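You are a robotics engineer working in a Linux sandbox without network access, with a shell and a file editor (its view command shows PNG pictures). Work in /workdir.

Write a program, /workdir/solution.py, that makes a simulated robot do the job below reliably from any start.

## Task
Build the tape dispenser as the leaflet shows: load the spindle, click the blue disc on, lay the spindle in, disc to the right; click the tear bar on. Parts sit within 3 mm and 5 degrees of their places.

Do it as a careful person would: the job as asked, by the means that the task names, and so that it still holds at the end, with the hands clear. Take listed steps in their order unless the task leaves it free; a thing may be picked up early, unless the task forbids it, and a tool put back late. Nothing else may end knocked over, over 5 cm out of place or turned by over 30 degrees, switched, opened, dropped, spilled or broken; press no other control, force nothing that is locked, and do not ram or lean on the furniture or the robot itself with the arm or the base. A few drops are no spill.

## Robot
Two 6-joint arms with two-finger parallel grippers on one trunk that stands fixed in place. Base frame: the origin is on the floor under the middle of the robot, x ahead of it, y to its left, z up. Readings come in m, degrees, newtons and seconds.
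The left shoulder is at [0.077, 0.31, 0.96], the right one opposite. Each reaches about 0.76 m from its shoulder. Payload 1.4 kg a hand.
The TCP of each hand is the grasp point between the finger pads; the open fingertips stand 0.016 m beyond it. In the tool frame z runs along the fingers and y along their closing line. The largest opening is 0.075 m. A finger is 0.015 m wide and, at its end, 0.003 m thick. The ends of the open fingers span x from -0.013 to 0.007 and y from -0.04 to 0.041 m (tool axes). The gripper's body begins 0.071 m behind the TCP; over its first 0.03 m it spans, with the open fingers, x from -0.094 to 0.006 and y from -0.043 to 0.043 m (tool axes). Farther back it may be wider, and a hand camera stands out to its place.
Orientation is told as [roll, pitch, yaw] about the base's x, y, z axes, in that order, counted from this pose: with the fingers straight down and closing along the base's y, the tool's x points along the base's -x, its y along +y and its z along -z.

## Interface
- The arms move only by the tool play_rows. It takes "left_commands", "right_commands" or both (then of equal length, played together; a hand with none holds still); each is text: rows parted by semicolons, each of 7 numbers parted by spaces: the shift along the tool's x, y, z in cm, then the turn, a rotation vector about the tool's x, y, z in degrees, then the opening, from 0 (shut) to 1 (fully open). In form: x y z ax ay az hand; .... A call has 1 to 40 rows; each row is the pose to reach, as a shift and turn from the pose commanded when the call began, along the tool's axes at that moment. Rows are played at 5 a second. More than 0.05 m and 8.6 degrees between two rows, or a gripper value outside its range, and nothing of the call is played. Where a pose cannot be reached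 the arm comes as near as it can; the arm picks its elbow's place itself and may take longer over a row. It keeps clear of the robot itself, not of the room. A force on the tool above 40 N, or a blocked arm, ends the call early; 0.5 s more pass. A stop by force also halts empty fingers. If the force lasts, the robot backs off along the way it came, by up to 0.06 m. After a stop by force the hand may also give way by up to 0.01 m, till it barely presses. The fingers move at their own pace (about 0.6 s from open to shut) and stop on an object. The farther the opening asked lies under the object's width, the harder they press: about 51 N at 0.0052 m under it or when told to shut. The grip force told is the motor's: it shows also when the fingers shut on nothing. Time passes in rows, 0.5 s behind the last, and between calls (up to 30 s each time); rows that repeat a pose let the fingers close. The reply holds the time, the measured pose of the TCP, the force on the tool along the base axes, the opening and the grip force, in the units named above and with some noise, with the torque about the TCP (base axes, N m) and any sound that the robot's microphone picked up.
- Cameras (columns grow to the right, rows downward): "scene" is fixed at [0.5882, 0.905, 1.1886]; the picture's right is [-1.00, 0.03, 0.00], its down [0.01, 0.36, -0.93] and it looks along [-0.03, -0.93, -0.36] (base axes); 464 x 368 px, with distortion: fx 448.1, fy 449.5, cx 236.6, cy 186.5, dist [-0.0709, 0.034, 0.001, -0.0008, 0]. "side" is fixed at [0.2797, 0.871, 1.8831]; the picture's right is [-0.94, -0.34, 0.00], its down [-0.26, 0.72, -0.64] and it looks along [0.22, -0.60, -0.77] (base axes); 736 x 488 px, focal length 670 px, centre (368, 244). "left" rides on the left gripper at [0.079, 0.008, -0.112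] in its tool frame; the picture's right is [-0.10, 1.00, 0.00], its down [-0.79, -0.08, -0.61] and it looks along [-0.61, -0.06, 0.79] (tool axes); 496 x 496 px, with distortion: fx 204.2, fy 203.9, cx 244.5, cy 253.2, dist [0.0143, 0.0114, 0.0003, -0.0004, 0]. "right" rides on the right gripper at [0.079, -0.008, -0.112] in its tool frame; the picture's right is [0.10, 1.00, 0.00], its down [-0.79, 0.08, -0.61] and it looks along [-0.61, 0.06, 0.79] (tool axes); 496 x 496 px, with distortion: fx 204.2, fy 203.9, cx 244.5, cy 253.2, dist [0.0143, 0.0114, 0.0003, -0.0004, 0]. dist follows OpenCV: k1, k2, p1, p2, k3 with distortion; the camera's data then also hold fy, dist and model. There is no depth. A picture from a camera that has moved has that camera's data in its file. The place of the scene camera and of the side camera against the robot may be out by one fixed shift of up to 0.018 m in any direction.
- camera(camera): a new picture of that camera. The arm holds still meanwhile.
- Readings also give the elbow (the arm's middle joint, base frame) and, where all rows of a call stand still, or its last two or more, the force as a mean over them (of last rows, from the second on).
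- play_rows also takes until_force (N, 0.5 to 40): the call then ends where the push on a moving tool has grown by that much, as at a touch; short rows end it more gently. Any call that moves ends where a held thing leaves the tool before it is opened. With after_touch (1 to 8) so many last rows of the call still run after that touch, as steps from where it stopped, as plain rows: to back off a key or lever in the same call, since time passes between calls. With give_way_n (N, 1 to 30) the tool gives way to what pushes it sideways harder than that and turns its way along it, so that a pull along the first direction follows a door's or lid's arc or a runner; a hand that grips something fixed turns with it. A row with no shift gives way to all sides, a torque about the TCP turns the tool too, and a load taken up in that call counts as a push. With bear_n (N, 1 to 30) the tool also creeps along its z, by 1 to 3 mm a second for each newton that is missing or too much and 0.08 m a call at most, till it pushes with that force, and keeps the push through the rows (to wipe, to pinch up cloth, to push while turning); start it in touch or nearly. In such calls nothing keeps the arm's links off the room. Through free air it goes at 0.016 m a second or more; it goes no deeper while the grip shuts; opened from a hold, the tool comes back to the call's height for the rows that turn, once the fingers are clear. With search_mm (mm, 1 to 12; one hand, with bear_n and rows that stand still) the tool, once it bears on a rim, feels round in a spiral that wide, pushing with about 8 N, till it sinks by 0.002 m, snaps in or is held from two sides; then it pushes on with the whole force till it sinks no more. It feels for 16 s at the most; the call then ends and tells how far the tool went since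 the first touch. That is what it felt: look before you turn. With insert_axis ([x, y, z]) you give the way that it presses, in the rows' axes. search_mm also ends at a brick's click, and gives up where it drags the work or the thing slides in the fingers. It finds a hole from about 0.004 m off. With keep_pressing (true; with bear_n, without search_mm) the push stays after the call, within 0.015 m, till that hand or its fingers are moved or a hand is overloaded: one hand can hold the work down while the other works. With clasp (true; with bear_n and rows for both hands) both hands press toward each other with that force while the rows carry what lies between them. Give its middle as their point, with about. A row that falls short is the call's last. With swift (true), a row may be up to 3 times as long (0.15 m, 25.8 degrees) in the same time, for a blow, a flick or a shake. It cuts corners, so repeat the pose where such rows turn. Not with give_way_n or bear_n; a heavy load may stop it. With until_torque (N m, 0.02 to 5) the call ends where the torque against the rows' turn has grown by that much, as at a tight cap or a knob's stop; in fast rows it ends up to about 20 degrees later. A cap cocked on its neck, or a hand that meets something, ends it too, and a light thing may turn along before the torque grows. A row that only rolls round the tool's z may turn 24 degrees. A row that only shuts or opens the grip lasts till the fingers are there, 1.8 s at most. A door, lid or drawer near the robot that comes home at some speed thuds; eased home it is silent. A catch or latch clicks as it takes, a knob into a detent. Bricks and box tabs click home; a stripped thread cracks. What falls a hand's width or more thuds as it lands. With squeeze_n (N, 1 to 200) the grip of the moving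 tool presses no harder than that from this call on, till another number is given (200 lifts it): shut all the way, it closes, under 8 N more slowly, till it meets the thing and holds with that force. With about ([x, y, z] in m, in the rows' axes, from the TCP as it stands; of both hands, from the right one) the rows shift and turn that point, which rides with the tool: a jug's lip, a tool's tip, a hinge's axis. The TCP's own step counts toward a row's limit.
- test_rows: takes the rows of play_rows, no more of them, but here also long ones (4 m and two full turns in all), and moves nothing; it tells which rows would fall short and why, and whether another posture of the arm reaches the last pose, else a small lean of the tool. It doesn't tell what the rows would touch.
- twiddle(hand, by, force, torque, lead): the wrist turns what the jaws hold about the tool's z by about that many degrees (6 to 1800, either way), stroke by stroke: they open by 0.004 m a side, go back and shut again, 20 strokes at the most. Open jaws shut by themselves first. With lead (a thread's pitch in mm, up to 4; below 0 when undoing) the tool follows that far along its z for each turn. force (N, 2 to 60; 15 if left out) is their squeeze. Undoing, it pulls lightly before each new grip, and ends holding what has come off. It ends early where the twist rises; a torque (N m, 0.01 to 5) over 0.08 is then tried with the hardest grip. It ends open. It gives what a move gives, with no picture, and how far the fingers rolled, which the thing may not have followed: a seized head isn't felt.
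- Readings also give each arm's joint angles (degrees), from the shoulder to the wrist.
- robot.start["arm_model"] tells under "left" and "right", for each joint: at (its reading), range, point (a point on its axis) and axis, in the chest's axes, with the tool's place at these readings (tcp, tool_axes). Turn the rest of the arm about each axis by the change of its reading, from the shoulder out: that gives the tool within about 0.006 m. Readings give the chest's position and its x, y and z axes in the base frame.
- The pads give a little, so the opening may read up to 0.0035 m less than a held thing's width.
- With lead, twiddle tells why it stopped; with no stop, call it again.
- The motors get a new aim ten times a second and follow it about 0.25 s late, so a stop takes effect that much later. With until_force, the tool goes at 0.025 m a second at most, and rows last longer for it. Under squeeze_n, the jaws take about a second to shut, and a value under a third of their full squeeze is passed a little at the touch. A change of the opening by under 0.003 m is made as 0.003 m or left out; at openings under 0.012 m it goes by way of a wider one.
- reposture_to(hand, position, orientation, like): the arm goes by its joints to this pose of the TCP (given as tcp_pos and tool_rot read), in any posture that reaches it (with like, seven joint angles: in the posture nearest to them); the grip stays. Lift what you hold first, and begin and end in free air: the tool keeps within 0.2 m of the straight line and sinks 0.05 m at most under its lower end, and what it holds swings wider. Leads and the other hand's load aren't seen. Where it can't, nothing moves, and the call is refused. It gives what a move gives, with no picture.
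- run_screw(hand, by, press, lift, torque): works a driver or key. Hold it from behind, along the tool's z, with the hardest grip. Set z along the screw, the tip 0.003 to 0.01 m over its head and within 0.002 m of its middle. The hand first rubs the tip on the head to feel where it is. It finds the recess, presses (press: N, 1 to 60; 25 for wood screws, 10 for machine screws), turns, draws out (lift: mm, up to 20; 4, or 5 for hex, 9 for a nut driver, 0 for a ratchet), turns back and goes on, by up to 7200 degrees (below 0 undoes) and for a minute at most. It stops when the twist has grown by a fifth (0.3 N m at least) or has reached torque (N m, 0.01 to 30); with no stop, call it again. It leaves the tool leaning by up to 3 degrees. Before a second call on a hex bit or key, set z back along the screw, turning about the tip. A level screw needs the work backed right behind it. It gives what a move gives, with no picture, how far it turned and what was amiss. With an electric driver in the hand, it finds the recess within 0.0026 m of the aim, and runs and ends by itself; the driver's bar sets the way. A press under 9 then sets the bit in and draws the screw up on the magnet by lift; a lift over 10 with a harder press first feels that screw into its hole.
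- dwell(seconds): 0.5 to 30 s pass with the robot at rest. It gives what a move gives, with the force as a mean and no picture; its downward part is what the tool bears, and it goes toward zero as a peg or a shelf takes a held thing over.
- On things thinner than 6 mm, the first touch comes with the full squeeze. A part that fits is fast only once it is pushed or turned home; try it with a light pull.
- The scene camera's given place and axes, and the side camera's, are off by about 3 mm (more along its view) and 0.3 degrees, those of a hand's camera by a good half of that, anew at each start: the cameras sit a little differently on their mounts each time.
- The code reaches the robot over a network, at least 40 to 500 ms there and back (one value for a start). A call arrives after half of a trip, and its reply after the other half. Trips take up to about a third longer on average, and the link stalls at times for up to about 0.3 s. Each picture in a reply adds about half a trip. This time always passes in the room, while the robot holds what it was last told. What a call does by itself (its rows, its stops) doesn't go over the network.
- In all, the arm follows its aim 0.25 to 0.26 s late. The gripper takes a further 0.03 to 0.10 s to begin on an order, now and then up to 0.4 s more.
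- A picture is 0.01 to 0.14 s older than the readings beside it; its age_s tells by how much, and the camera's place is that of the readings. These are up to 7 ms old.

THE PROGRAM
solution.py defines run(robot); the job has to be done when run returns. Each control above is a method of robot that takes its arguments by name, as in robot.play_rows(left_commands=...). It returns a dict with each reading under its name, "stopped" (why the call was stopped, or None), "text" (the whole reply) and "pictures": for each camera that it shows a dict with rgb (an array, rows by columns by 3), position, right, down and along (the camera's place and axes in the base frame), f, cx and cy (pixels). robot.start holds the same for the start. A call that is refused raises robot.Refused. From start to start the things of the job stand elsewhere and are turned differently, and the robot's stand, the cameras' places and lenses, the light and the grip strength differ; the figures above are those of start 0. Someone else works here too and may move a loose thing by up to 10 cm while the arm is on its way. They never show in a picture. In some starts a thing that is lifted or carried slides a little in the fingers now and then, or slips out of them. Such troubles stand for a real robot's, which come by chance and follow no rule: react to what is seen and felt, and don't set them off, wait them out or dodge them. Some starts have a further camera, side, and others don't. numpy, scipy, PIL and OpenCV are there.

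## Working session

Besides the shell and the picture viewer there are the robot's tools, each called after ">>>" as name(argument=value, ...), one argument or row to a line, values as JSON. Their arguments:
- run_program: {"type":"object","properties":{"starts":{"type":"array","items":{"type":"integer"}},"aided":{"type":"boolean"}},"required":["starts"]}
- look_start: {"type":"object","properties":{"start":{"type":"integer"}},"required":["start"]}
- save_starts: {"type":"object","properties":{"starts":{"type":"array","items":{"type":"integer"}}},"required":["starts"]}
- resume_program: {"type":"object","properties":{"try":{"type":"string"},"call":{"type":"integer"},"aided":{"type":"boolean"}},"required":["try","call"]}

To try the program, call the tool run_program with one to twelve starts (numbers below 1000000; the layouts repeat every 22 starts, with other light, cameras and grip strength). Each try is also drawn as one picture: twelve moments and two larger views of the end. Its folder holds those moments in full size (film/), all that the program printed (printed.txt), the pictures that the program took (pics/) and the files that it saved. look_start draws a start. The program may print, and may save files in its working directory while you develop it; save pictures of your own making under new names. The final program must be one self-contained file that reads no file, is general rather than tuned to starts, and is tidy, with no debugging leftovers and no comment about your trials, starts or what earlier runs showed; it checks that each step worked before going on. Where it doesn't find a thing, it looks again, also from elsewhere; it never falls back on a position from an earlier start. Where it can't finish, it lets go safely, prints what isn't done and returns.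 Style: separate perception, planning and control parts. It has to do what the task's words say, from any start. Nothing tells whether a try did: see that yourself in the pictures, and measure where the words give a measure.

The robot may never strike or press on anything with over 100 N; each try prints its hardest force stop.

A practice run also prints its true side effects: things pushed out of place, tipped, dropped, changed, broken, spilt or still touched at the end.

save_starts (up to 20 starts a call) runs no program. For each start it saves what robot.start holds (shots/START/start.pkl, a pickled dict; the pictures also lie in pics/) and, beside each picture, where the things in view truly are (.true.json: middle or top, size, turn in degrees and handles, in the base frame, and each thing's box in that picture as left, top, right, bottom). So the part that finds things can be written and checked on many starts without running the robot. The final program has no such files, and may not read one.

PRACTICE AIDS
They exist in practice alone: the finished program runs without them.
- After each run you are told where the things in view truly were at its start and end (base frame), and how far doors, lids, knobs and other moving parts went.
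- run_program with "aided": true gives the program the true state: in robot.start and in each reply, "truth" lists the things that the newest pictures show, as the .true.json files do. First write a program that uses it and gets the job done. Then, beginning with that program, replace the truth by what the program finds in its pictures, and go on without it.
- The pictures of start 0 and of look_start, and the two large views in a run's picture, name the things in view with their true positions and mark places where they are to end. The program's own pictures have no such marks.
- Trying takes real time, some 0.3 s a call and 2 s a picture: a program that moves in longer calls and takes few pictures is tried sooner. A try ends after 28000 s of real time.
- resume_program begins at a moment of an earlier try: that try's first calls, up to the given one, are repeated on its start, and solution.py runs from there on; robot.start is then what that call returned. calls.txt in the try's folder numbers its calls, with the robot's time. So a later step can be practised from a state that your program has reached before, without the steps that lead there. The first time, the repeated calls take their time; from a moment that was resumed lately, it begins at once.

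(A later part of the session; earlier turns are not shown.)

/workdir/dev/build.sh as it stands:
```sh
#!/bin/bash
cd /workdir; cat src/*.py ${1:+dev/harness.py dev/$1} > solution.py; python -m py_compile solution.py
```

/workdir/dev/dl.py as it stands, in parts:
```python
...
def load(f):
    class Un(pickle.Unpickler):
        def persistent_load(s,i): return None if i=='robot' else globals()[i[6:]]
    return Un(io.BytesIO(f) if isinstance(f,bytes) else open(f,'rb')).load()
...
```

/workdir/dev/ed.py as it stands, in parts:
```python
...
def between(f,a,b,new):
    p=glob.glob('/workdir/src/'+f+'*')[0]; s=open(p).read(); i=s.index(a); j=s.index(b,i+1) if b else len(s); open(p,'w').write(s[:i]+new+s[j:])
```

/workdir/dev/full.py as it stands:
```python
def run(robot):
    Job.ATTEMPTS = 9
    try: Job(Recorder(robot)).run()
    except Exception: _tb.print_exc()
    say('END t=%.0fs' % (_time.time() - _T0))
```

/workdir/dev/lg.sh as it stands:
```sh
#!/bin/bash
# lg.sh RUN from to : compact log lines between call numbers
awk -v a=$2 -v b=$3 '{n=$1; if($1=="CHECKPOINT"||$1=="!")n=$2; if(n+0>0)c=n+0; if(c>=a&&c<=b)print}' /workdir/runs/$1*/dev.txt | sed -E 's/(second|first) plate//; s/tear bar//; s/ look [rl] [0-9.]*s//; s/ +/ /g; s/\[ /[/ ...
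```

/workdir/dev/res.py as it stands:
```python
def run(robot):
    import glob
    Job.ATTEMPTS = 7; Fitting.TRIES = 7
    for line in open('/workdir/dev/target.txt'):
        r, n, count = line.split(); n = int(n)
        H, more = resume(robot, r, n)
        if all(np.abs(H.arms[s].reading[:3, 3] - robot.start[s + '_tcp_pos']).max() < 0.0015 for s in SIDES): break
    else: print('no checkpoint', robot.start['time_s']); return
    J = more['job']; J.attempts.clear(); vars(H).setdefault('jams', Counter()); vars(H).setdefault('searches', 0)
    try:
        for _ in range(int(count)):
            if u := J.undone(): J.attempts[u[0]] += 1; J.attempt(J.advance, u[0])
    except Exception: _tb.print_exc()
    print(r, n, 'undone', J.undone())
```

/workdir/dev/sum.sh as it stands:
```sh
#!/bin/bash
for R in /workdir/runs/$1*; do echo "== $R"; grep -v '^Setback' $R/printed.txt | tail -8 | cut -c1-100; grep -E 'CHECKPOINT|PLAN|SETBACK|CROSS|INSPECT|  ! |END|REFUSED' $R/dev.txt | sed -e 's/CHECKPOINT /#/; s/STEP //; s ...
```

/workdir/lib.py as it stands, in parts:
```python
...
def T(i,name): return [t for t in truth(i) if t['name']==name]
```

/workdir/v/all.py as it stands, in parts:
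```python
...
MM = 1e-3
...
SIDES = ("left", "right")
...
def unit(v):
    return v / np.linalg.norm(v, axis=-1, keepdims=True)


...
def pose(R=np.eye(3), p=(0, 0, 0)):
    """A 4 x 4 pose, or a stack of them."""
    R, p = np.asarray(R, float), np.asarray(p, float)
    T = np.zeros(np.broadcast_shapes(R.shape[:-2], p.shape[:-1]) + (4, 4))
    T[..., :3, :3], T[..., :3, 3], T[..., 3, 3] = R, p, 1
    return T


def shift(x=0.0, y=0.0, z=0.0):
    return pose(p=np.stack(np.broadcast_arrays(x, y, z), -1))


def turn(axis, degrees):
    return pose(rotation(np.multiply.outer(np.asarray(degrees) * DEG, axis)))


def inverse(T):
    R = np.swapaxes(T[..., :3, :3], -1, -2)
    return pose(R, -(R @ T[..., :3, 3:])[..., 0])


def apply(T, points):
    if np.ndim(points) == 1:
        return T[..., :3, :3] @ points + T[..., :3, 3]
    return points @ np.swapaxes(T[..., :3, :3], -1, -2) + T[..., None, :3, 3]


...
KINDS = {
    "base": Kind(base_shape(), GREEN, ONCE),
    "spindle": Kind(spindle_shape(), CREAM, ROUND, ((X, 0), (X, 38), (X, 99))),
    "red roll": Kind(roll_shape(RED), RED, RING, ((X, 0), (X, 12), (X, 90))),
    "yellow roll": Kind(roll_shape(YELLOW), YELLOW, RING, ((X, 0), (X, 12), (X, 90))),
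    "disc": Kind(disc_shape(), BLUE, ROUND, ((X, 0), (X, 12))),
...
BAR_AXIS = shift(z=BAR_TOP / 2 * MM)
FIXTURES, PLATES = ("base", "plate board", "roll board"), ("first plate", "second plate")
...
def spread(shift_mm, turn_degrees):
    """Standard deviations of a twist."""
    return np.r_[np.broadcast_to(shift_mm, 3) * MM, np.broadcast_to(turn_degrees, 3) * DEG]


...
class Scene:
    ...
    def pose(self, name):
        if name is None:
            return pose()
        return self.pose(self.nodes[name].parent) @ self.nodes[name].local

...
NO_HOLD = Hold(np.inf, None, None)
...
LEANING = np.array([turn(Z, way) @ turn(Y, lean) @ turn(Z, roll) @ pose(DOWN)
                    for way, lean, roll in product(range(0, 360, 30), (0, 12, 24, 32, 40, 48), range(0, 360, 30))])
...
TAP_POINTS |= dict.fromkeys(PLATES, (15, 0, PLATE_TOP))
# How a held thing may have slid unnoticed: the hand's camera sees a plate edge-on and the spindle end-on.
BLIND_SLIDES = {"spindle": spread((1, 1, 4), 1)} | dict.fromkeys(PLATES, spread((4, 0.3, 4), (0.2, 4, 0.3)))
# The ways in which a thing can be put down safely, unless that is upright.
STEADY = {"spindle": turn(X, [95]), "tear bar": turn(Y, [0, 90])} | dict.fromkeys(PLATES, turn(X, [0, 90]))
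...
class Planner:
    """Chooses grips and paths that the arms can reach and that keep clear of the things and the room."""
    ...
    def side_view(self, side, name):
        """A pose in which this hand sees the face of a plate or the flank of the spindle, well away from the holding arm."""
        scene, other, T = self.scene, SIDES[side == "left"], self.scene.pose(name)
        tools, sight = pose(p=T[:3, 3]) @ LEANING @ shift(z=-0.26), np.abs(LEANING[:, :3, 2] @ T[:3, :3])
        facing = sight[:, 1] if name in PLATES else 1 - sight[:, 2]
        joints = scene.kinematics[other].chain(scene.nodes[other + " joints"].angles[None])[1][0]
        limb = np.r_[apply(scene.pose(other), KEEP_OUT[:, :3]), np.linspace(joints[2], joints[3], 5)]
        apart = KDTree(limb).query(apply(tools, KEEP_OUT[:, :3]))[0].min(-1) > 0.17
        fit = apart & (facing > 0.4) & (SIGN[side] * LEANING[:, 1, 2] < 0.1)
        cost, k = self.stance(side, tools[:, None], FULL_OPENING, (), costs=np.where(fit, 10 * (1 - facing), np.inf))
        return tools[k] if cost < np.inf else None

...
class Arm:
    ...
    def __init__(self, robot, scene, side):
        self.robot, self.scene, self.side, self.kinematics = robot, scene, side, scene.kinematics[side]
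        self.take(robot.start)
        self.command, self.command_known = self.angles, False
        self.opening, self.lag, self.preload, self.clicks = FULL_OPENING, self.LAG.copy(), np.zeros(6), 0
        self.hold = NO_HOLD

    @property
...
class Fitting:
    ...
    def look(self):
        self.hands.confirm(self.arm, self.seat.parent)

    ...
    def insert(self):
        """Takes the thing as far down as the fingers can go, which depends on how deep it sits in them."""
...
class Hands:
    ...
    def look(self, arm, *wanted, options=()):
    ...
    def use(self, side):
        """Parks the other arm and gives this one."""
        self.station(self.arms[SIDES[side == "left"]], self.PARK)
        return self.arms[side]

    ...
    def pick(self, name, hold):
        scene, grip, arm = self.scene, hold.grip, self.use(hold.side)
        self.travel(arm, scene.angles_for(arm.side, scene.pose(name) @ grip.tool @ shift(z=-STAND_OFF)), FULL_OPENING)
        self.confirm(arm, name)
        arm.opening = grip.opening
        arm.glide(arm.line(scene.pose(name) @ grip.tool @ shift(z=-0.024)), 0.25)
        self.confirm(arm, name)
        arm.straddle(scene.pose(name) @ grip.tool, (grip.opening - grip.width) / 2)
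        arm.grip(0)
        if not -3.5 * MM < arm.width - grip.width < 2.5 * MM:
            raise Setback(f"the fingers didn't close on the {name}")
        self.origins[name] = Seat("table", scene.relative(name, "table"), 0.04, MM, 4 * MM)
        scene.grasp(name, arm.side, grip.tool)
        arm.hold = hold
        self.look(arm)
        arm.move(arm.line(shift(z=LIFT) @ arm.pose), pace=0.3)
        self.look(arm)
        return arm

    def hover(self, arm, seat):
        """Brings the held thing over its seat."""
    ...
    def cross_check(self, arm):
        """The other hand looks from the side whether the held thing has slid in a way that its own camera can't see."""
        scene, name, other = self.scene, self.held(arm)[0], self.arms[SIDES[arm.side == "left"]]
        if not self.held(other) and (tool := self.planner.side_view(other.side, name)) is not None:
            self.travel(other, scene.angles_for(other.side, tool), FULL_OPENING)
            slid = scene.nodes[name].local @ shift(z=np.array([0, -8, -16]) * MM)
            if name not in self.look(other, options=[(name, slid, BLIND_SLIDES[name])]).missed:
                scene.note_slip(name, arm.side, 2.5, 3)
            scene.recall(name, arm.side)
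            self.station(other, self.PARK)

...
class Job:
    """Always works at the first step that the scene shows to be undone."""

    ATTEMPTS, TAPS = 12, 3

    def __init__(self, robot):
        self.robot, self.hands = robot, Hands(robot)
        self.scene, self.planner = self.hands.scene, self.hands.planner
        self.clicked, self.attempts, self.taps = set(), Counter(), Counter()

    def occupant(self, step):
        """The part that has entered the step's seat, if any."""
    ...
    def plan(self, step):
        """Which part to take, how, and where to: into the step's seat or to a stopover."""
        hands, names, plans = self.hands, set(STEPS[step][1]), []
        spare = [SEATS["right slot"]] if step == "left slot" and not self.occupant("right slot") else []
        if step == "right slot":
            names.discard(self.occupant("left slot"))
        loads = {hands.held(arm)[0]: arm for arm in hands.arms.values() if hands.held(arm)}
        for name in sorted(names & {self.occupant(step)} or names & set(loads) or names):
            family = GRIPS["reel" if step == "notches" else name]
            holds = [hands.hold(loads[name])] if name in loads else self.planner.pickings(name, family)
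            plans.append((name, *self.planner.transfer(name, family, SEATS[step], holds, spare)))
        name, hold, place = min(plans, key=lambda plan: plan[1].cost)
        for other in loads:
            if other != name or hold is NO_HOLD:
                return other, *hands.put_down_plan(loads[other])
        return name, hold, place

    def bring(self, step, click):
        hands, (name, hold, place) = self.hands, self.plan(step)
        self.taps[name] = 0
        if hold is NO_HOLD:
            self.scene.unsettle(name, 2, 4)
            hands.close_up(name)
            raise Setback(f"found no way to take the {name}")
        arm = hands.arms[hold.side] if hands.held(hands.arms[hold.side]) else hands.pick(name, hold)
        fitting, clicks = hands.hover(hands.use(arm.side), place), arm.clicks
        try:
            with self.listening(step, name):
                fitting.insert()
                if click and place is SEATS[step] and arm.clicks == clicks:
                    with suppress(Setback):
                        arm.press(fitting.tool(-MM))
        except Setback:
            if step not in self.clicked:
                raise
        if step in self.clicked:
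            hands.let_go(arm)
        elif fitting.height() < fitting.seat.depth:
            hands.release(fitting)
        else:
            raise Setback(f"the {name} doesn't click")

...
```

View /workdir/v/a.png

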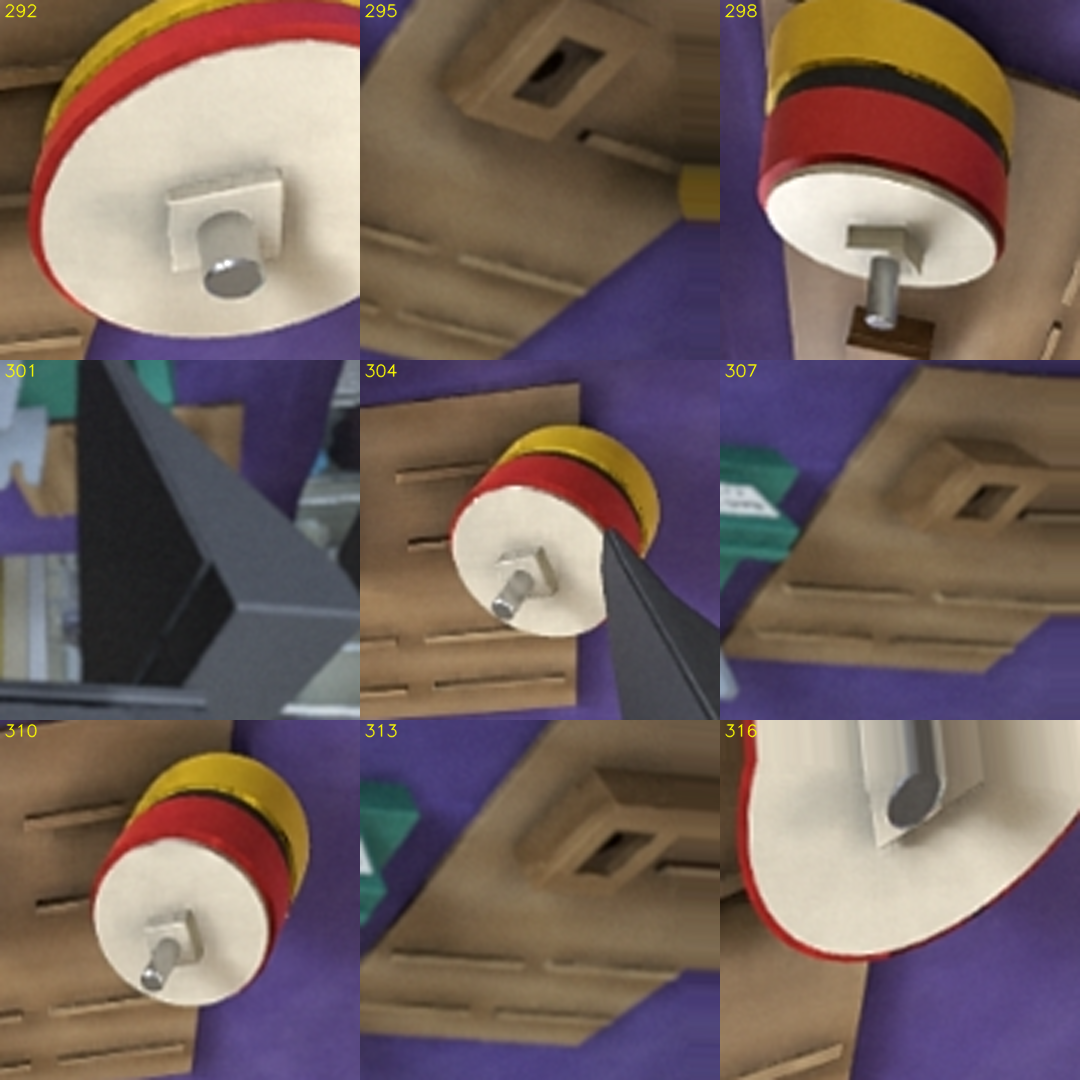

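```bash
cd /workdir/dev; export OMP_NUM_THREADS=1 OPENBLAS_NUM_THREADS=1; cat > /tmp/e.py <<'E'
import sys; sys.path.insert(0,"/workdir/dev"); from ed import *
between('f','# How a held thing may have slid unnoticed','# The ways in which a thing can be put down','''# How a held thing may sit other than its hand's camera has it, which sees it from above: some ways, and a spread about each.
SLID = shift(z=np.array([0, -8, -16]) * MM)
BLIND_SLIDES = dict.fromkeys(PLATES, (SLID, spread((4, 0.3, 4), (0.2, 4, 0.3)))) | {
    "spindle": (SLID, spread((1, 1, 4), 1)),
    "tear bar": (BAR_AXIS @ turn(X, [0, -12, 12]) @ inverse(BAR_AXIS), spread((0.3, 1, 2), (5, 0.2, 0.3))),
}
''')
sub('f','''sees the face of a plate or the flank of the spindle, well away from the holding arm.''','''sees the broad side of the held thing, well away from the holding arm.''')
sub('f','''facing = sight[:, 1] if name in PLATES else 1 - sight[:, 2]''','''facing = 1 - sight[:, 2] if KINDS[name].round else sight[:, np.ptp(KINDS[name].outline, axis=0).argmin()]''')
sub('h','''            slid = scene.nodes[name].local @ shift(z=np.array([0, -8, -16]) * MM)
            if name not in self.look(other, options=[(name, slid, BLIND_SLIDES[name])]).missed:''','''            ways, deviation = BLIND_SLIDES[name]
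            if name not in self.look(other, options=[(name, scene.nodes[name].local @ ways, deviation)]).missed:''')
sub('i','ATTEMPTS, TAPS = 12, 3','ATTEMPTS, TAPS, TRIES_PER_GRIP = 14, 3, 3')
sub('i','''            if other != name or hold is NO_HOLD:''','''            if other != name or hold is NO_HOLD or loads[other].tries >= self.TRIES_PER_GRIP:''')
sub('i','''        fitting, clicks = hands.hover(hands.use(arm.side), place), arm.clicks
''','''        arm.tries += 1
        fitting, clicks = hands.hover(hands.use(arm.side), place), arm.clicks
''')
sub('h','''        arm.hold = hold
        self.look(arm)''','''        arm.hold, arm.tries = hold, 0
        self.look(arm)''')
sub('g','''        self.hold = NO_HOLD
''','''        self.hold, self.tries = NO_HOLD, 0
''')
E
python /tmp/e.py; cat > t41.py <<'E'
from dl import *
for R in sorted(glob.glob('/workdir/runs/05[01]_*')):
    for f in sorted(glob.glob(R+'/looks/*.pkl')):
        n=int(f[-7:-4])
        if n<200: continue
        before,p,side,wanted,sc,tr=load(f)
        if sc.nodes['tear bar'].parent in SIDES and wanted==('base',):
            o=SIDES[side=='left']; T=Planner(sc).side_view(o,'tear bar')
            if T is None: print(R[-13:],n,side,None)
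            else:
                cam=T@sc.mounts[o]; B=sc.pose('tear bar'); e=apply(inverse(B),cam[:3,3]); print(R[-13:],n,side,'tool',T[:3,3],'eye in bar',unit(e))
            break
E
python t41.py; cat res.py target.txt
```

```text
050_start1012 309 right tool [0.33 0.09 1.07] eye in bar [-0.54  0.51  0.67]
050_start1013 346 left tool [ 0.53 -0.12  1.04] eye in bar [-0.47 -0.72  0.51]
050_start1014 390 right tool [0.23 0.17 1.07] eye in bar [ 0.33 -0.71  0.62]
050_start1015 274 right tool [0.27 0.12 1.09] eye in bar [ 0.27 -0.44  0.85]
050_start1016 385 left tool [ 0.33 -0.04  1.09] eye in bar [0.56 0.4  0.73]
050_start1017 279 left tool [ 0.43 -0.07  1.09] eye in bar [0.68 0.15 0.72]
050_start1019 262 right tool [0.32 0.07 1.09] eye in bar [ 0.48 -0.44  0.76]
050_start1020 271 right tool [ 0.47 -0.04  1.04] eye in bar [-0.77  0.34  0.53]
050_start1021 365 right tool [0.34 0.12 1.09] eye in bar [-0.42  0.55  0.72]
051_start1018 323 right tool [0.34 0.04 1.09] eye in bar [-0.63  0.09  0.77]
051_start1023 291 right tool [0.28 0.06 1.05] eye in bar [ 0.15 -0.75  0.64]
051_start1024 495 right tool [0.44 0.08 1.08] eye in bar [ 0.66 -0.22  0.71]
051_start1025 344 right tool [0.33 0.13 1.09] eye in bar [0.64 0.04 0.77]
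051_start1026 275 right tool [0.29 0.08 1.09] eye in bar [ 0.36 -0.34  0.87]
051_start1027 309 right tool [ 0.43 -0.    1.09] eye in bar [ 0.38 -0.49  0.79]
051_start1028 279 left tool [ 0.4  -0.02  1.09] eye in bar [-0.34 -0.47  0.82]
051_start1029 303 right tool [0.36 0.08 1.09] eye in bar [ 0.39 -0.31  0.87]
051_start1030 333 right tool [0.33 0.1  1.07] eye in bar [-0.72  0.33  0.62]
051_start1031 295 right tool [ 0.3  -0.02  1.09] eye in bar [-0.34  0.6   0.72]
051_start1032 384 right tool [0.29 0.   1.07] eye in bar [-0.2   0.77  0.61]
def run(robot):
    import glob
    Job.ATTEMPTS = 7; Fitting.TRIES = 7
    for line in open('/workdir/dev/target.txt'):
        r, n, count = line.split(); n = int(n)
        H, more = resume(robot, r, n)
        if all(np.abs(H.arms[s].reading[:3, 3] - robot.start[s + '_tcp_pos']).max() < 0.0015 for s in SIDES): break
    else: print('no checkpoint', robot.start['time_s']); return
    J = more['job']; J.attempts.clear(); vars(H).setdefault('jams', Counter()); vars(H).setdefault('searches', 0)
    try:
        for _ in range(int(count)):
            if u := J.undone(): J.attempts[u[0]] += 1; J.attempt(J.advance, u[0])
    except Exception: _tb.print_exc()
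    print(r, n, 'undone', J.undone())
042_start51 246 3
042_start80 227 3
042_start81 293 3
042_start96 259 2
042_start53 280 2
```

```bash
cd /workdir/dev; export OMP_NUM_THREADS=1 OPENBLAS_NUM_THREADS=1; cat > /tmp/e.py <<'E'
import sys; sys.path.insert(0,"/workdir/dev"); from ed import *
sub('f','''        tools, sight = pose(p=T[:3, 3]) @ LEANING @ shift(z=-0.26), np.abs(LEANING[:, :3, 2] @ T[:3, :3])
''','''        tools = pose(p=T[:3, 3]) @ LEANING @ shift(z=-0.26)
        sight = np.abs(unit(apply(inverse(T) @ tools, scene.mounts[side][:3, 3])))
''')
E
python /tmp/e.py; cat > t41.py <<'E'
from dl import *
name=sys.argv[1]
for R in sorted(glob.glob('/workdir/runs/05[01]_*')):
    for f in sorted(glob.glob(R+'/looks/*.pkl')):
        n=int(f[-7:-4])
        if n<200 and 'plate' not in name: continue
        before,p,side,wanted,sc,tr=load(f)
        if sc.nodes[name].parent in SIDES and wanted==('base',):
            o=SIDES[side=='left']; T=Planner(sc).side_view(o,name)
            if T is None: print(R[-4:],n,side[0],None,end=' | ')
            else:
                cam=T@sc.mounts[o]; B=sc.pose(name); e=apply(inverse(B),cam[:3,3]); print(R[-4:],n,side[0],unit(e),end=' | ')
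            break
print()
E
python t41.py "tear bar"; python t41.py "first plate"; python t41.py spindle
```

```text
1012 309 r [-0.41  0.39  0.83] | 1013 346 l [-0.48 -0.5   0.72] | 1014 390 r [ 0.37 -0.31  0.87] | 1015 274 r [ 0.27 -0.44  0.85] | 1016 385 l [0.36 0.31 0.88] | 1017 279 l [0.45 0.3  0.84] | 1019 262 r [ 0.4  -0.29  0.87] | 1020 271 r [-0.49  0.48  0.73] | 1021 365 r [-0.39  0.3   0.87] | 1018 323 r [-0.3  0.3  0.9] | 1023 291 r [ 0.46 -0.52  0.72] | 1024 495 r [ 0.42 -0.33  0.84] | 1025 344 r [ 0.44 -0.29  0.85] | 1026 275 r [ 0.36 -0.34  0.87] | 1027 309 r [ 0.29 -0.45  0.84] | 1028 279 l [-0.29 -0.38  0.88] | 1029 303 r [ 0.39 -0.31  0.87] | 1030 333 r [-0.42  0.24  0.88] | 1031 295 r [-0.28  0.35  0.9 ] | 1032 384 r [-0.27  0.51  0.82] | 
1012 117 r [-0.35  0.77  0.53] | 1013 146 r [-0.45  0.74  0.5 ] | 1014 109 r [-0.24  0.81  0.54] | 1015 80 r [-0.12  0.86  0.5 ] | 1016 116 r [-0.35  0.77  0.53] | 1017 78 r [-0.15  0.85  0.5 ] | 1019 37 r [-0.36  0.77  0.53] | 1020 69 r [-0.31  0.78  0.55] | 1021 101 r [-0.31  0.79  0.53] | 1022 89 r [-0.3   0.79  0.53] | 1018 74 r [-0.37  0.76  0.53] | 1022 124 r [-0.3   0.8   0.53] | 1023 80 r [-0.29  0.8   0.53] | 1024 82 r [-0.46  0.71  0.53] | 1025 107 r [-0.55  0.65  0.52] | 1026 75 r [-0.21  0.82  0.53] | 1027 112 r [-0.25  0.81  0.53] | 1028 44 l [-0.22 -0.84  0.49] | 1029 114 r [-0.33  0.78  0.53] | 1030 116 r [-0.4   0.74  0.54] | 1031 37 r [-0.08  0.85  0.52] | 1032 112 r [-0.23  0.83  0.5 ] | 
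1012 273 r [-0.18 -0.98 -0.01] | 1013 383 l [-0.    1.   -0.02] | 1014 281 r [-0.79 -0.61 -0.05] | 1015 236 r [-0.08 -1.   -0.  ] | 1016 311 r [-0.92 -0.38 -0.05] | 1017 236 l [-0.87 -0.49  0.  ] | 1019 225 r [ 0.1  -0.99 -0.01] | 1020 311 l [-0.88 -0.47  0.  ] | 1021 304 r [-0.78 -0.62  0.  ] | 1018 255 r [-0.87 -0.5  -0.03] | 1023 256 r [ 0.01 -1.   -0.01] | 1024 324 l [-0.84  0.53 -0.08] | 1025 305 l [-0.7   0.64  0.3 ] | 1026 240 r [ 0.1  -0.99  0.03] | 1027 266 l [0.38 0.92 0.01] | 1028 241 l None | 1029 263 r [-0.99 -0.15  0.02] | 1030 296 r [-0.79 -0.61 -0.  ] | 1031 226 r [-0.42 -0.91 -0.01] | 1032 269 r [-0.27 -0.96 -0.08] | 
```

```bash
cd /workdir/dev; export OMP_NUM_THREADS=1 OPENBLAS_NUM_THREADS=1; cat > /tmp/e.py <<'E'
import sys; sys.path.insert(0,"/workdir/dev"); from ed import *
sub('f','''sight[:, np.ptp(KINDS[name].outline, axis=0).argmin()]''','''sight[:, 1 if name in PLATES else 0]''')
E
python /tmp/e.py; python t41.py "tear bar"; sed -i "s/vars(H).setdefault('jams', Counter()); vars(H).setdefault('searches', 0)/[vars(a).setdefault('tries', 0) for a in H.arms.values()]/; s/Job.ATTEMPTS = 7; Fitting.TRIES = 7/Job.ATTEMPTS = 9/" res.py; printf '051_start1023 275 2\n051_start1022 287 4\n050_start1022 69 5\n' > target.txt; cd ..; dev/build.sh res.py
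```

```text
1012 309 r [-0.8   0.31  0.51] | 1013 346 l [-0.53 -0.64  0.56] | 1014 390 r [ 0.76 -0.41  0.51] | 1015 274 r [ 0.65 -0.54  0.53] | 1016 385 l [0.75 0.4  0.52] | 1017 279 l [0.85 0.08 0.51] | 1019 262 r [ 0.8  -0.31  0.51] | 1020 271 r [-0.77  0.34  0.53] | 1021 365 r [-0.75  0.19  0.64] | 1018 323 r [-0.81  0.27  0.52] | 1023 291 r [ 0.48 -0.53  0.7 ] | 1024 495 r [ 0.85 -0.17  0.5 ] | 1025 344 r [ 0.85 -0.09  0.52] | 1026 275 r [ 0.74 -0.44  0.5 ] | 1027 309 r [ 0.86 -0.08  0.5 ] | 1028 279 l [-0.67 -0.54  0.52] | 1029 303 r [ 0.79 -0.36  0.5 ] | 1030 333 r [-0.82  0.26  0.51] | 1031 295 r [-0.79  0.34  0.51] | 1032 384 r [-0.67  0.54  0.51] | 
```

>>> resume_program(
  try="runs/051_start1023",
  call=275,
  aided=true,
)

```text
start 1023: the program ran to its end; ended at 557 s after 38 calls; force stops 0; side effects: none; picture: runs/052_start1023/film.png
truly, at the start (base frame, m): dispenser base middle [0.469, -0.09, 0.798], turned -86.0 degrees; side plate middle [0.485, -0.242, 0.804], turned -90.0 degrees; side plate middle [0.485, -0.298, 0.804], turned -90.0 degrees; tape spindle middle [0.391, 0.107, 0.827], turned -92.0 degrees; red tape roll middle [0.339, 0.271, 0.771], turned -163.0 degrees; yellow tape roll middle [0.539, 0.263, 0.776], turned 77.0 degrees; spacer ring middle [0.516, 0.103, 0.771], turned -92.0 degrees; blue end disc middle [0.395, -0.27, 0.773], turned -90.0 degrees; tear bar middle [0.289, -0.292, 0.764], turned 148.0 degrees; side plate board middle [0.415, -0.27, 0.762], turned -90.0 degrees; tape roll board middle [0.453, 0.165, 0.772], turned -92.0 degrees
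truly, at the end (base frame, m): dispenser base middle [0.469, -0.09, 0.798], turned -86.0 degrees; side plate middle [0.507, -0.136, 0.808], turned -86.0 degrees; side plate middle [0.5, -0.039, 0.808], turned -86.0 degrees; tape spindle middle [0.503, -0.089, 0.837], turned -176.0 degrees; red tape roll middle [0.502, -0.071, 0.837], turned 4.0 degrees; yellow tape roll middle [0.504, -0.105, 0.837], turned 4.0 degrees; spacer ring middle [0.503, -0.088, 0.837], turned -176.0 degrees; blue end disc middle [0.506, -0.125, 0.837], turned -176.0 degrees; tear bar middle [0.381, -0.096, 0.846], turned -85.0 degrees; side plate board middle [0.415, -0.27, 0.762], turned -90.0 degrees; tape roll board middle [0.453, 0.165, 0.772], turned -92.0 degrees; tape dispenser leaflet middle [0.766, 0.089, 0.883], turned -84.0 degrees
051_start1023 275 undone []
```

>>> resume_program(
  try="runs/051_start1022",
  call=287,
  aided=true,
)

```text
start 1022: the program ran to its end; ended at 758 s after 88 calls; force stops 0; side effects: none; picture: runs/053_start1022/film.png
truly, at the start (base frame, m): dispenser base middle [0.44, -0.03, 0.798], turned -90.0 degrees; side plate middle [0.435, -0.192, 0.804], turned -90.0 degrees; side plate middle [0.435, -0.248, 0.804], turned -90.0 degrees; tape spindle middle [0.296, 0.099, 0.827], turned 86.0 degrees; red tape roll middle [0.295, 0.227, 0.774], turned 92.0 degrees; yellow tape roll middle [0.463, 0.366, 0.767], turned 20.0 degrees; spacer ring middle [0.465, 0.15, 0.771], turned -90.0 degrees; blue end disc middle [0.345, -0.248, 0.773], turned 176.0 degrees; tear bar middle [0.344, -0.15, 0.765], turned 72.0 degrees; side plate board middle [0.365, -0.22, 0.762], turned -90.0 degrees; tape roll board middle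 [0.4, 0.21, 0.772], turned -90.0 degrees
truly, at the end (base frame, m): dispenser base middle [0.44, -0.03, 0.798], turned -90.0 degrees; side plate middle [0.475, -0.079, 0.808], turned -90.0 degrees; side plate middle [0.475, 0.018, 0.808], turned -90.0 degrees; tape spindle middle [0.476, -0.029, 0.837], turned 0.0 degrees; red tape roll middle [0.476, -0.013, 0.837], turned 0.0 degrees; yellow tape roll middle [0.476, -0.047, 0.837], turned -180.0 degrees; spacer ring middle [0.476, -0.03, 0.837], turned -180.0 degrees; blue end disc middle [0.476, -0.066, 0.837], turned 0.0 degrees; tear bar middle [0.352, -0.03, 0.846], turned 90.0 degrees; side plate board middle [0.365, -0.22, 0.762], turned -90.0 degrees; tape roll board middle [0.4, 0.209, 0.772], turned -90.0 degrees; tape dispenser leaflet middle [0.748, 0.173, 0.883], turned -94.0 degrees
051_start1022 287 undone []
```

>>> resume_program(
  try="runs/050_start1022",
  call=69,
  aided=true,
)

```text
start 1022: the program ran to its end; ended at 443 s after 139 calls; force stops 0; side effects: none; picture: runs/054_start1022/film.png
truly, at the start (base frame, m): dispenser base middle [0.44, -0.03, 0.798], turned -90.0 degrees; side plate middle [0.435, -0.192, 0.804], turned -90.0 degrees; side plate middle [0.435, -0.248, 0.804], turned -90.0 degrees; tape spindle middle [0.296, 0.099, 0.827], turned 86.0 degrees; red tape roll middle [0.295, 0.227, 0.774], turned 92.0 degrees; yellow tape roll middle [0.463, 0.366, 0.767], turned 20.0 degrees; spacer ring middle [0.465, 0.15, 0.771], turned -90.0 degrees; blue end disc middle [0.345, -0.248, 0.773], turned 176.0 degrees; tear bar middle [0.344, -0.15, 0.765], turned 72.0 degrees; side plate board middle [0.365, -0.22, 0.762], turned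 -90.0 degrees; tape roll board middle [0.4, 0.21, 0.772], turned -90.0 degrees
truly, at the end (base frame, m): dispenser base middle [0.44, -0.03, 0.798], turned -90.0 degrees; side plate middle [0.475, 0.019, 0.808], turned -90.0 degrees; side plate middle [0.475, -0.078, 0.808], turned 90.0 degrees; tape spindle middle [0.34, 0.15, 0.837], turned 99.0 degrees; red tape roll middle [0.34, 0.15, 0.819], turned 123.0 degrees; yellow tape roll middle [0.463, 0.366, 0.767], turned 20.0 degrees; spacer ring middle [0.465, 0.15, 0.771], turned -90.0 degrees; blue end disc middle [0.345, -0.248, 0.773], turned 176.0 degrees; tear bar middle [0.34, -0.15, 0.765], turned 90.0 degrees; tape roll board middle [0.4, 0.21, 0.772], turned -90.0 degrees; side plate board middle [0.365, -0.22, 0.762], turned -90.0 degrees; tape dispenser leaflet middle [0.748, 0.173, 0.883], turned -94.0 degrees
050_start1022 69 undone ['spacer', 'yellow roll', 'boss', 'notches', 'ridge']
```

```bash
cd /workdir/dev; ./sum.sh 052 200 | tail -3; ./sum.sh 053 200 | tail -6; ./sum.sh 054 200 | tail -7; ./lg.sh 052 285 313 110; ./lg.sh 051_start1024 425 470 110 | grep -v ' go '
```

```text
#275 ridge #0 | tear bar right 3.5 p10w18  | CROSS [0.2 1.3 -4.9 -6.5 0. -0. ] |  ! 310 {'heard': 'snap'} | 

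051_start1022 287 undone []

#287 notches #0 | 
#292 notches #1 | spindle left 5.5 p150w12  | CROSS [-0.8 -0.7 1. 0.6 0.1 0.1] | I spindle [0.3 0.3 -1. ] 1 | 
#336 ridge #0 | tear bar right 2.8 p10w18  | CROSS [0. -0.6 -2.5 -2.4 0. -0.1] |  ! 372 {'heard': 'snap'} | 


#69 left slot #0 | 
#72 left slot #1 | first plate right 2.1 p30w8  | CROSS [0.5 -0.4 -1.6 -0.3 0. 0.2] | I first plate [-0.2 0.1 0.5] 0 | 
#112 right slot #0 | second plate right 12.1 p50w8 via table [275. -460. 0.] | I second plate [0. 0.1 0.1] 1 | 
#144 right slot #1 | second plate right 1.5 p10w8  | CROSS [1.2 -0.3 -0.4 -0.2 -1.1 0.2] | I second plate [0.1 0.1 -1. ] 1 | 
#181 red roll #0 | red roll left 4.9 p20w10  | I red roll [0.4 0. 0.8] 1 sp 9 | 

285 48/0.77 te [18.7 13.4 -1.2] low 750 tilt 12/6
287 48/0.75 te [17.7 13.5 -1.6] low 801 tilt 13/8
291 base 433/0.73 47/0.64 te [9.9 16.2 -4.3] low 865 tilt 6/1
291 seen off [4.1 1.9 35.1] rot [-1.3 -0.6 -0.1] F [-3.7 -4.4 -1. ]
294 
CROSS [0.2 1.3 -4.9 -6.5 0. -0. ]
299 base 434/0.73 50/0.66 te [10.9 16.3 -0.5] low 850 tilt 11/12
299 seen off [0.8 -2.4 12.8] rot [11.7 -0.1 0. ] F [2.4 1.6 0.5]
300 go 6.8 off [0.4 -3.8 7.9] rot [10. -0.4 -0.1] F [-2.1 -2.5 0.6]
301 go 1.9 off [-0.1 -3.3 2.9] rot [10.1 0.1 0.2] F [-3.2 -2.2 0.3]
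302 base 342/0.72 50/0.64 te [10.8 16.2 -0.3] low 841 tilt 9/10
302 seen off [-0.3 -3.5 3.7] rot [10.1 0.1 0.1] F [-3.2 -2.2 0.3]
303 go 2.7 off [0.1 2.6 3.3] rot [10.9 0. 0.2] F [2.1 -2.4 0.8]
304 go 2.3 off [-0.1 0.8 3.9] rot [6.8 -0.3 0.1] F [-3.8 -5.1 -0.1]
305 go 2.9 off [0. 0.7 4.1] rot [3.1 -0.3 -0.2] F [-3.8 -5.8 -0.2]
306 go 3.1 off [-0.1 0.3 4.9] rot [-0.1 -0.4 -0. ] F [-3.8 -5.7 0.2]
307 base 490/0.73 50/0.65 te [10.3 17.1 -1.3] low 841 tilt 1/0
307 seen off [0.6 0. 5.4] rot [0. -0.3 -0.3] F [-3.8 -5.7 0.2]
308 go 0.0 off [0.1 -0.3 3.1] rot [-0. -0. 0.2] F [3.1 2.9 5.7]
309 base 499/0.72 50/0.72 te [10.7 15.8 0. ] low 838 tilt 1/1
309 seen off [0.3 0.4 2.2] rot [0.1 -0. 0.3] F [3.1 2.9 5.7]
 ! 310 {'heard': 'snap'}
310 move r at [370.4 -105.5 863.2] miss [-0.3 -1.4 -2.8 -0.4 0.2 -0.3] F [2.7 2.3 14.3] w 17.0
427 45/0.76 te [-4.5 -3.4 2.8] low 750 tilt 10/11
429 45/0.75 te [-5.2 -3.3 2.4] low 798 tilt 10/11
432 45/0.81 te [-5.9 -2.6 3. ] low 804 tilt 1/1
432 seen off [4.9 -5.4 52.8] rot [-0. -0.9 -1.4] F [-3.8 0.5 0.7]
434 45/0.84 te [-5.3 -3. 3.7] low 780 tilt 0/0
434 seen off [0.3 2. 28. ] rot [-0.1 0.1 0.3] F [-0.6 -0.5 1.6]
438 45/0.82 te [-5.2 -3.6 2.9] low 766 tilt 0/0
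438 seen off [1.2 1.7 13.8] rot [0.1 -0.2 -0. ] F [-4.4 -0.1 1.8]
441 45/0.84 te [-5.8 -3. 2.8] low 752 tilt 0/0
441 seen off [-2.3 2. -0.1] rot [0.2 0.3 0.4] F [-1.2 -0.2 1.2]
445 47/0.74 te [-6.2 -3.6 4.3] low 750 tilt 0/89
INSPECT [-0.9 10.1 3.8] 89
CHECKPOINT 445 STEP ridge #1 t=1447s
PLAN None cost inf None 
447 68/0.77 te [-5.3 -3.1 3.6] low 750 tilt 0/1
SETBACK found no way to take the 
CHECKPOINT 449 STEP ridge #2 t=1454s
PLAN right cost 13.0 pitch 0 w 70 via table [425. -460. 0.]
451 72/0.81 te [-4.5 -2.9 1.1] low 750 tilt 0/1
453 82/0.80 te [-4.3 -3.6 1.3] low 750 tilt 0/1
459 69/0.80 te [-4.8 -2.9 2. ] low 750 tilt 0/1
461 68/0.81 te [-5.2 -3.1 0.6] low 798 tilt 0/1
464 69/0.79 te [-5. -2.6 0.5] low 801 tilt 0/2
464 seen off [1.1 0.8 52.3] rot [1.5 -0.8 -0.2] F [-0.3 0.4 0.4]
466 69/0.81 te [-5.1 -1.7 1.7] low 777 tilt 1/1
466 seen off [0.1 -0.2 27.2] rot [0.9 -0.4 -0.1] F [-0.1 -0.5 1.3]
470 69/0.59 te [-5.3 -1.9 1.2] low 762 tilt 2/0
470 seen off [1.3 -1. 12.7] rot [0.1 -0.4 -0.1] F [-0.1 0.8 1.9]
```

```bash
cd /workdir; sed -i 's/Job.ATTEMPTS = 9/Job.ATTEMPTS = 10/' dev/full.py; dev/build.sh full.py
```

```text
(no output)
```

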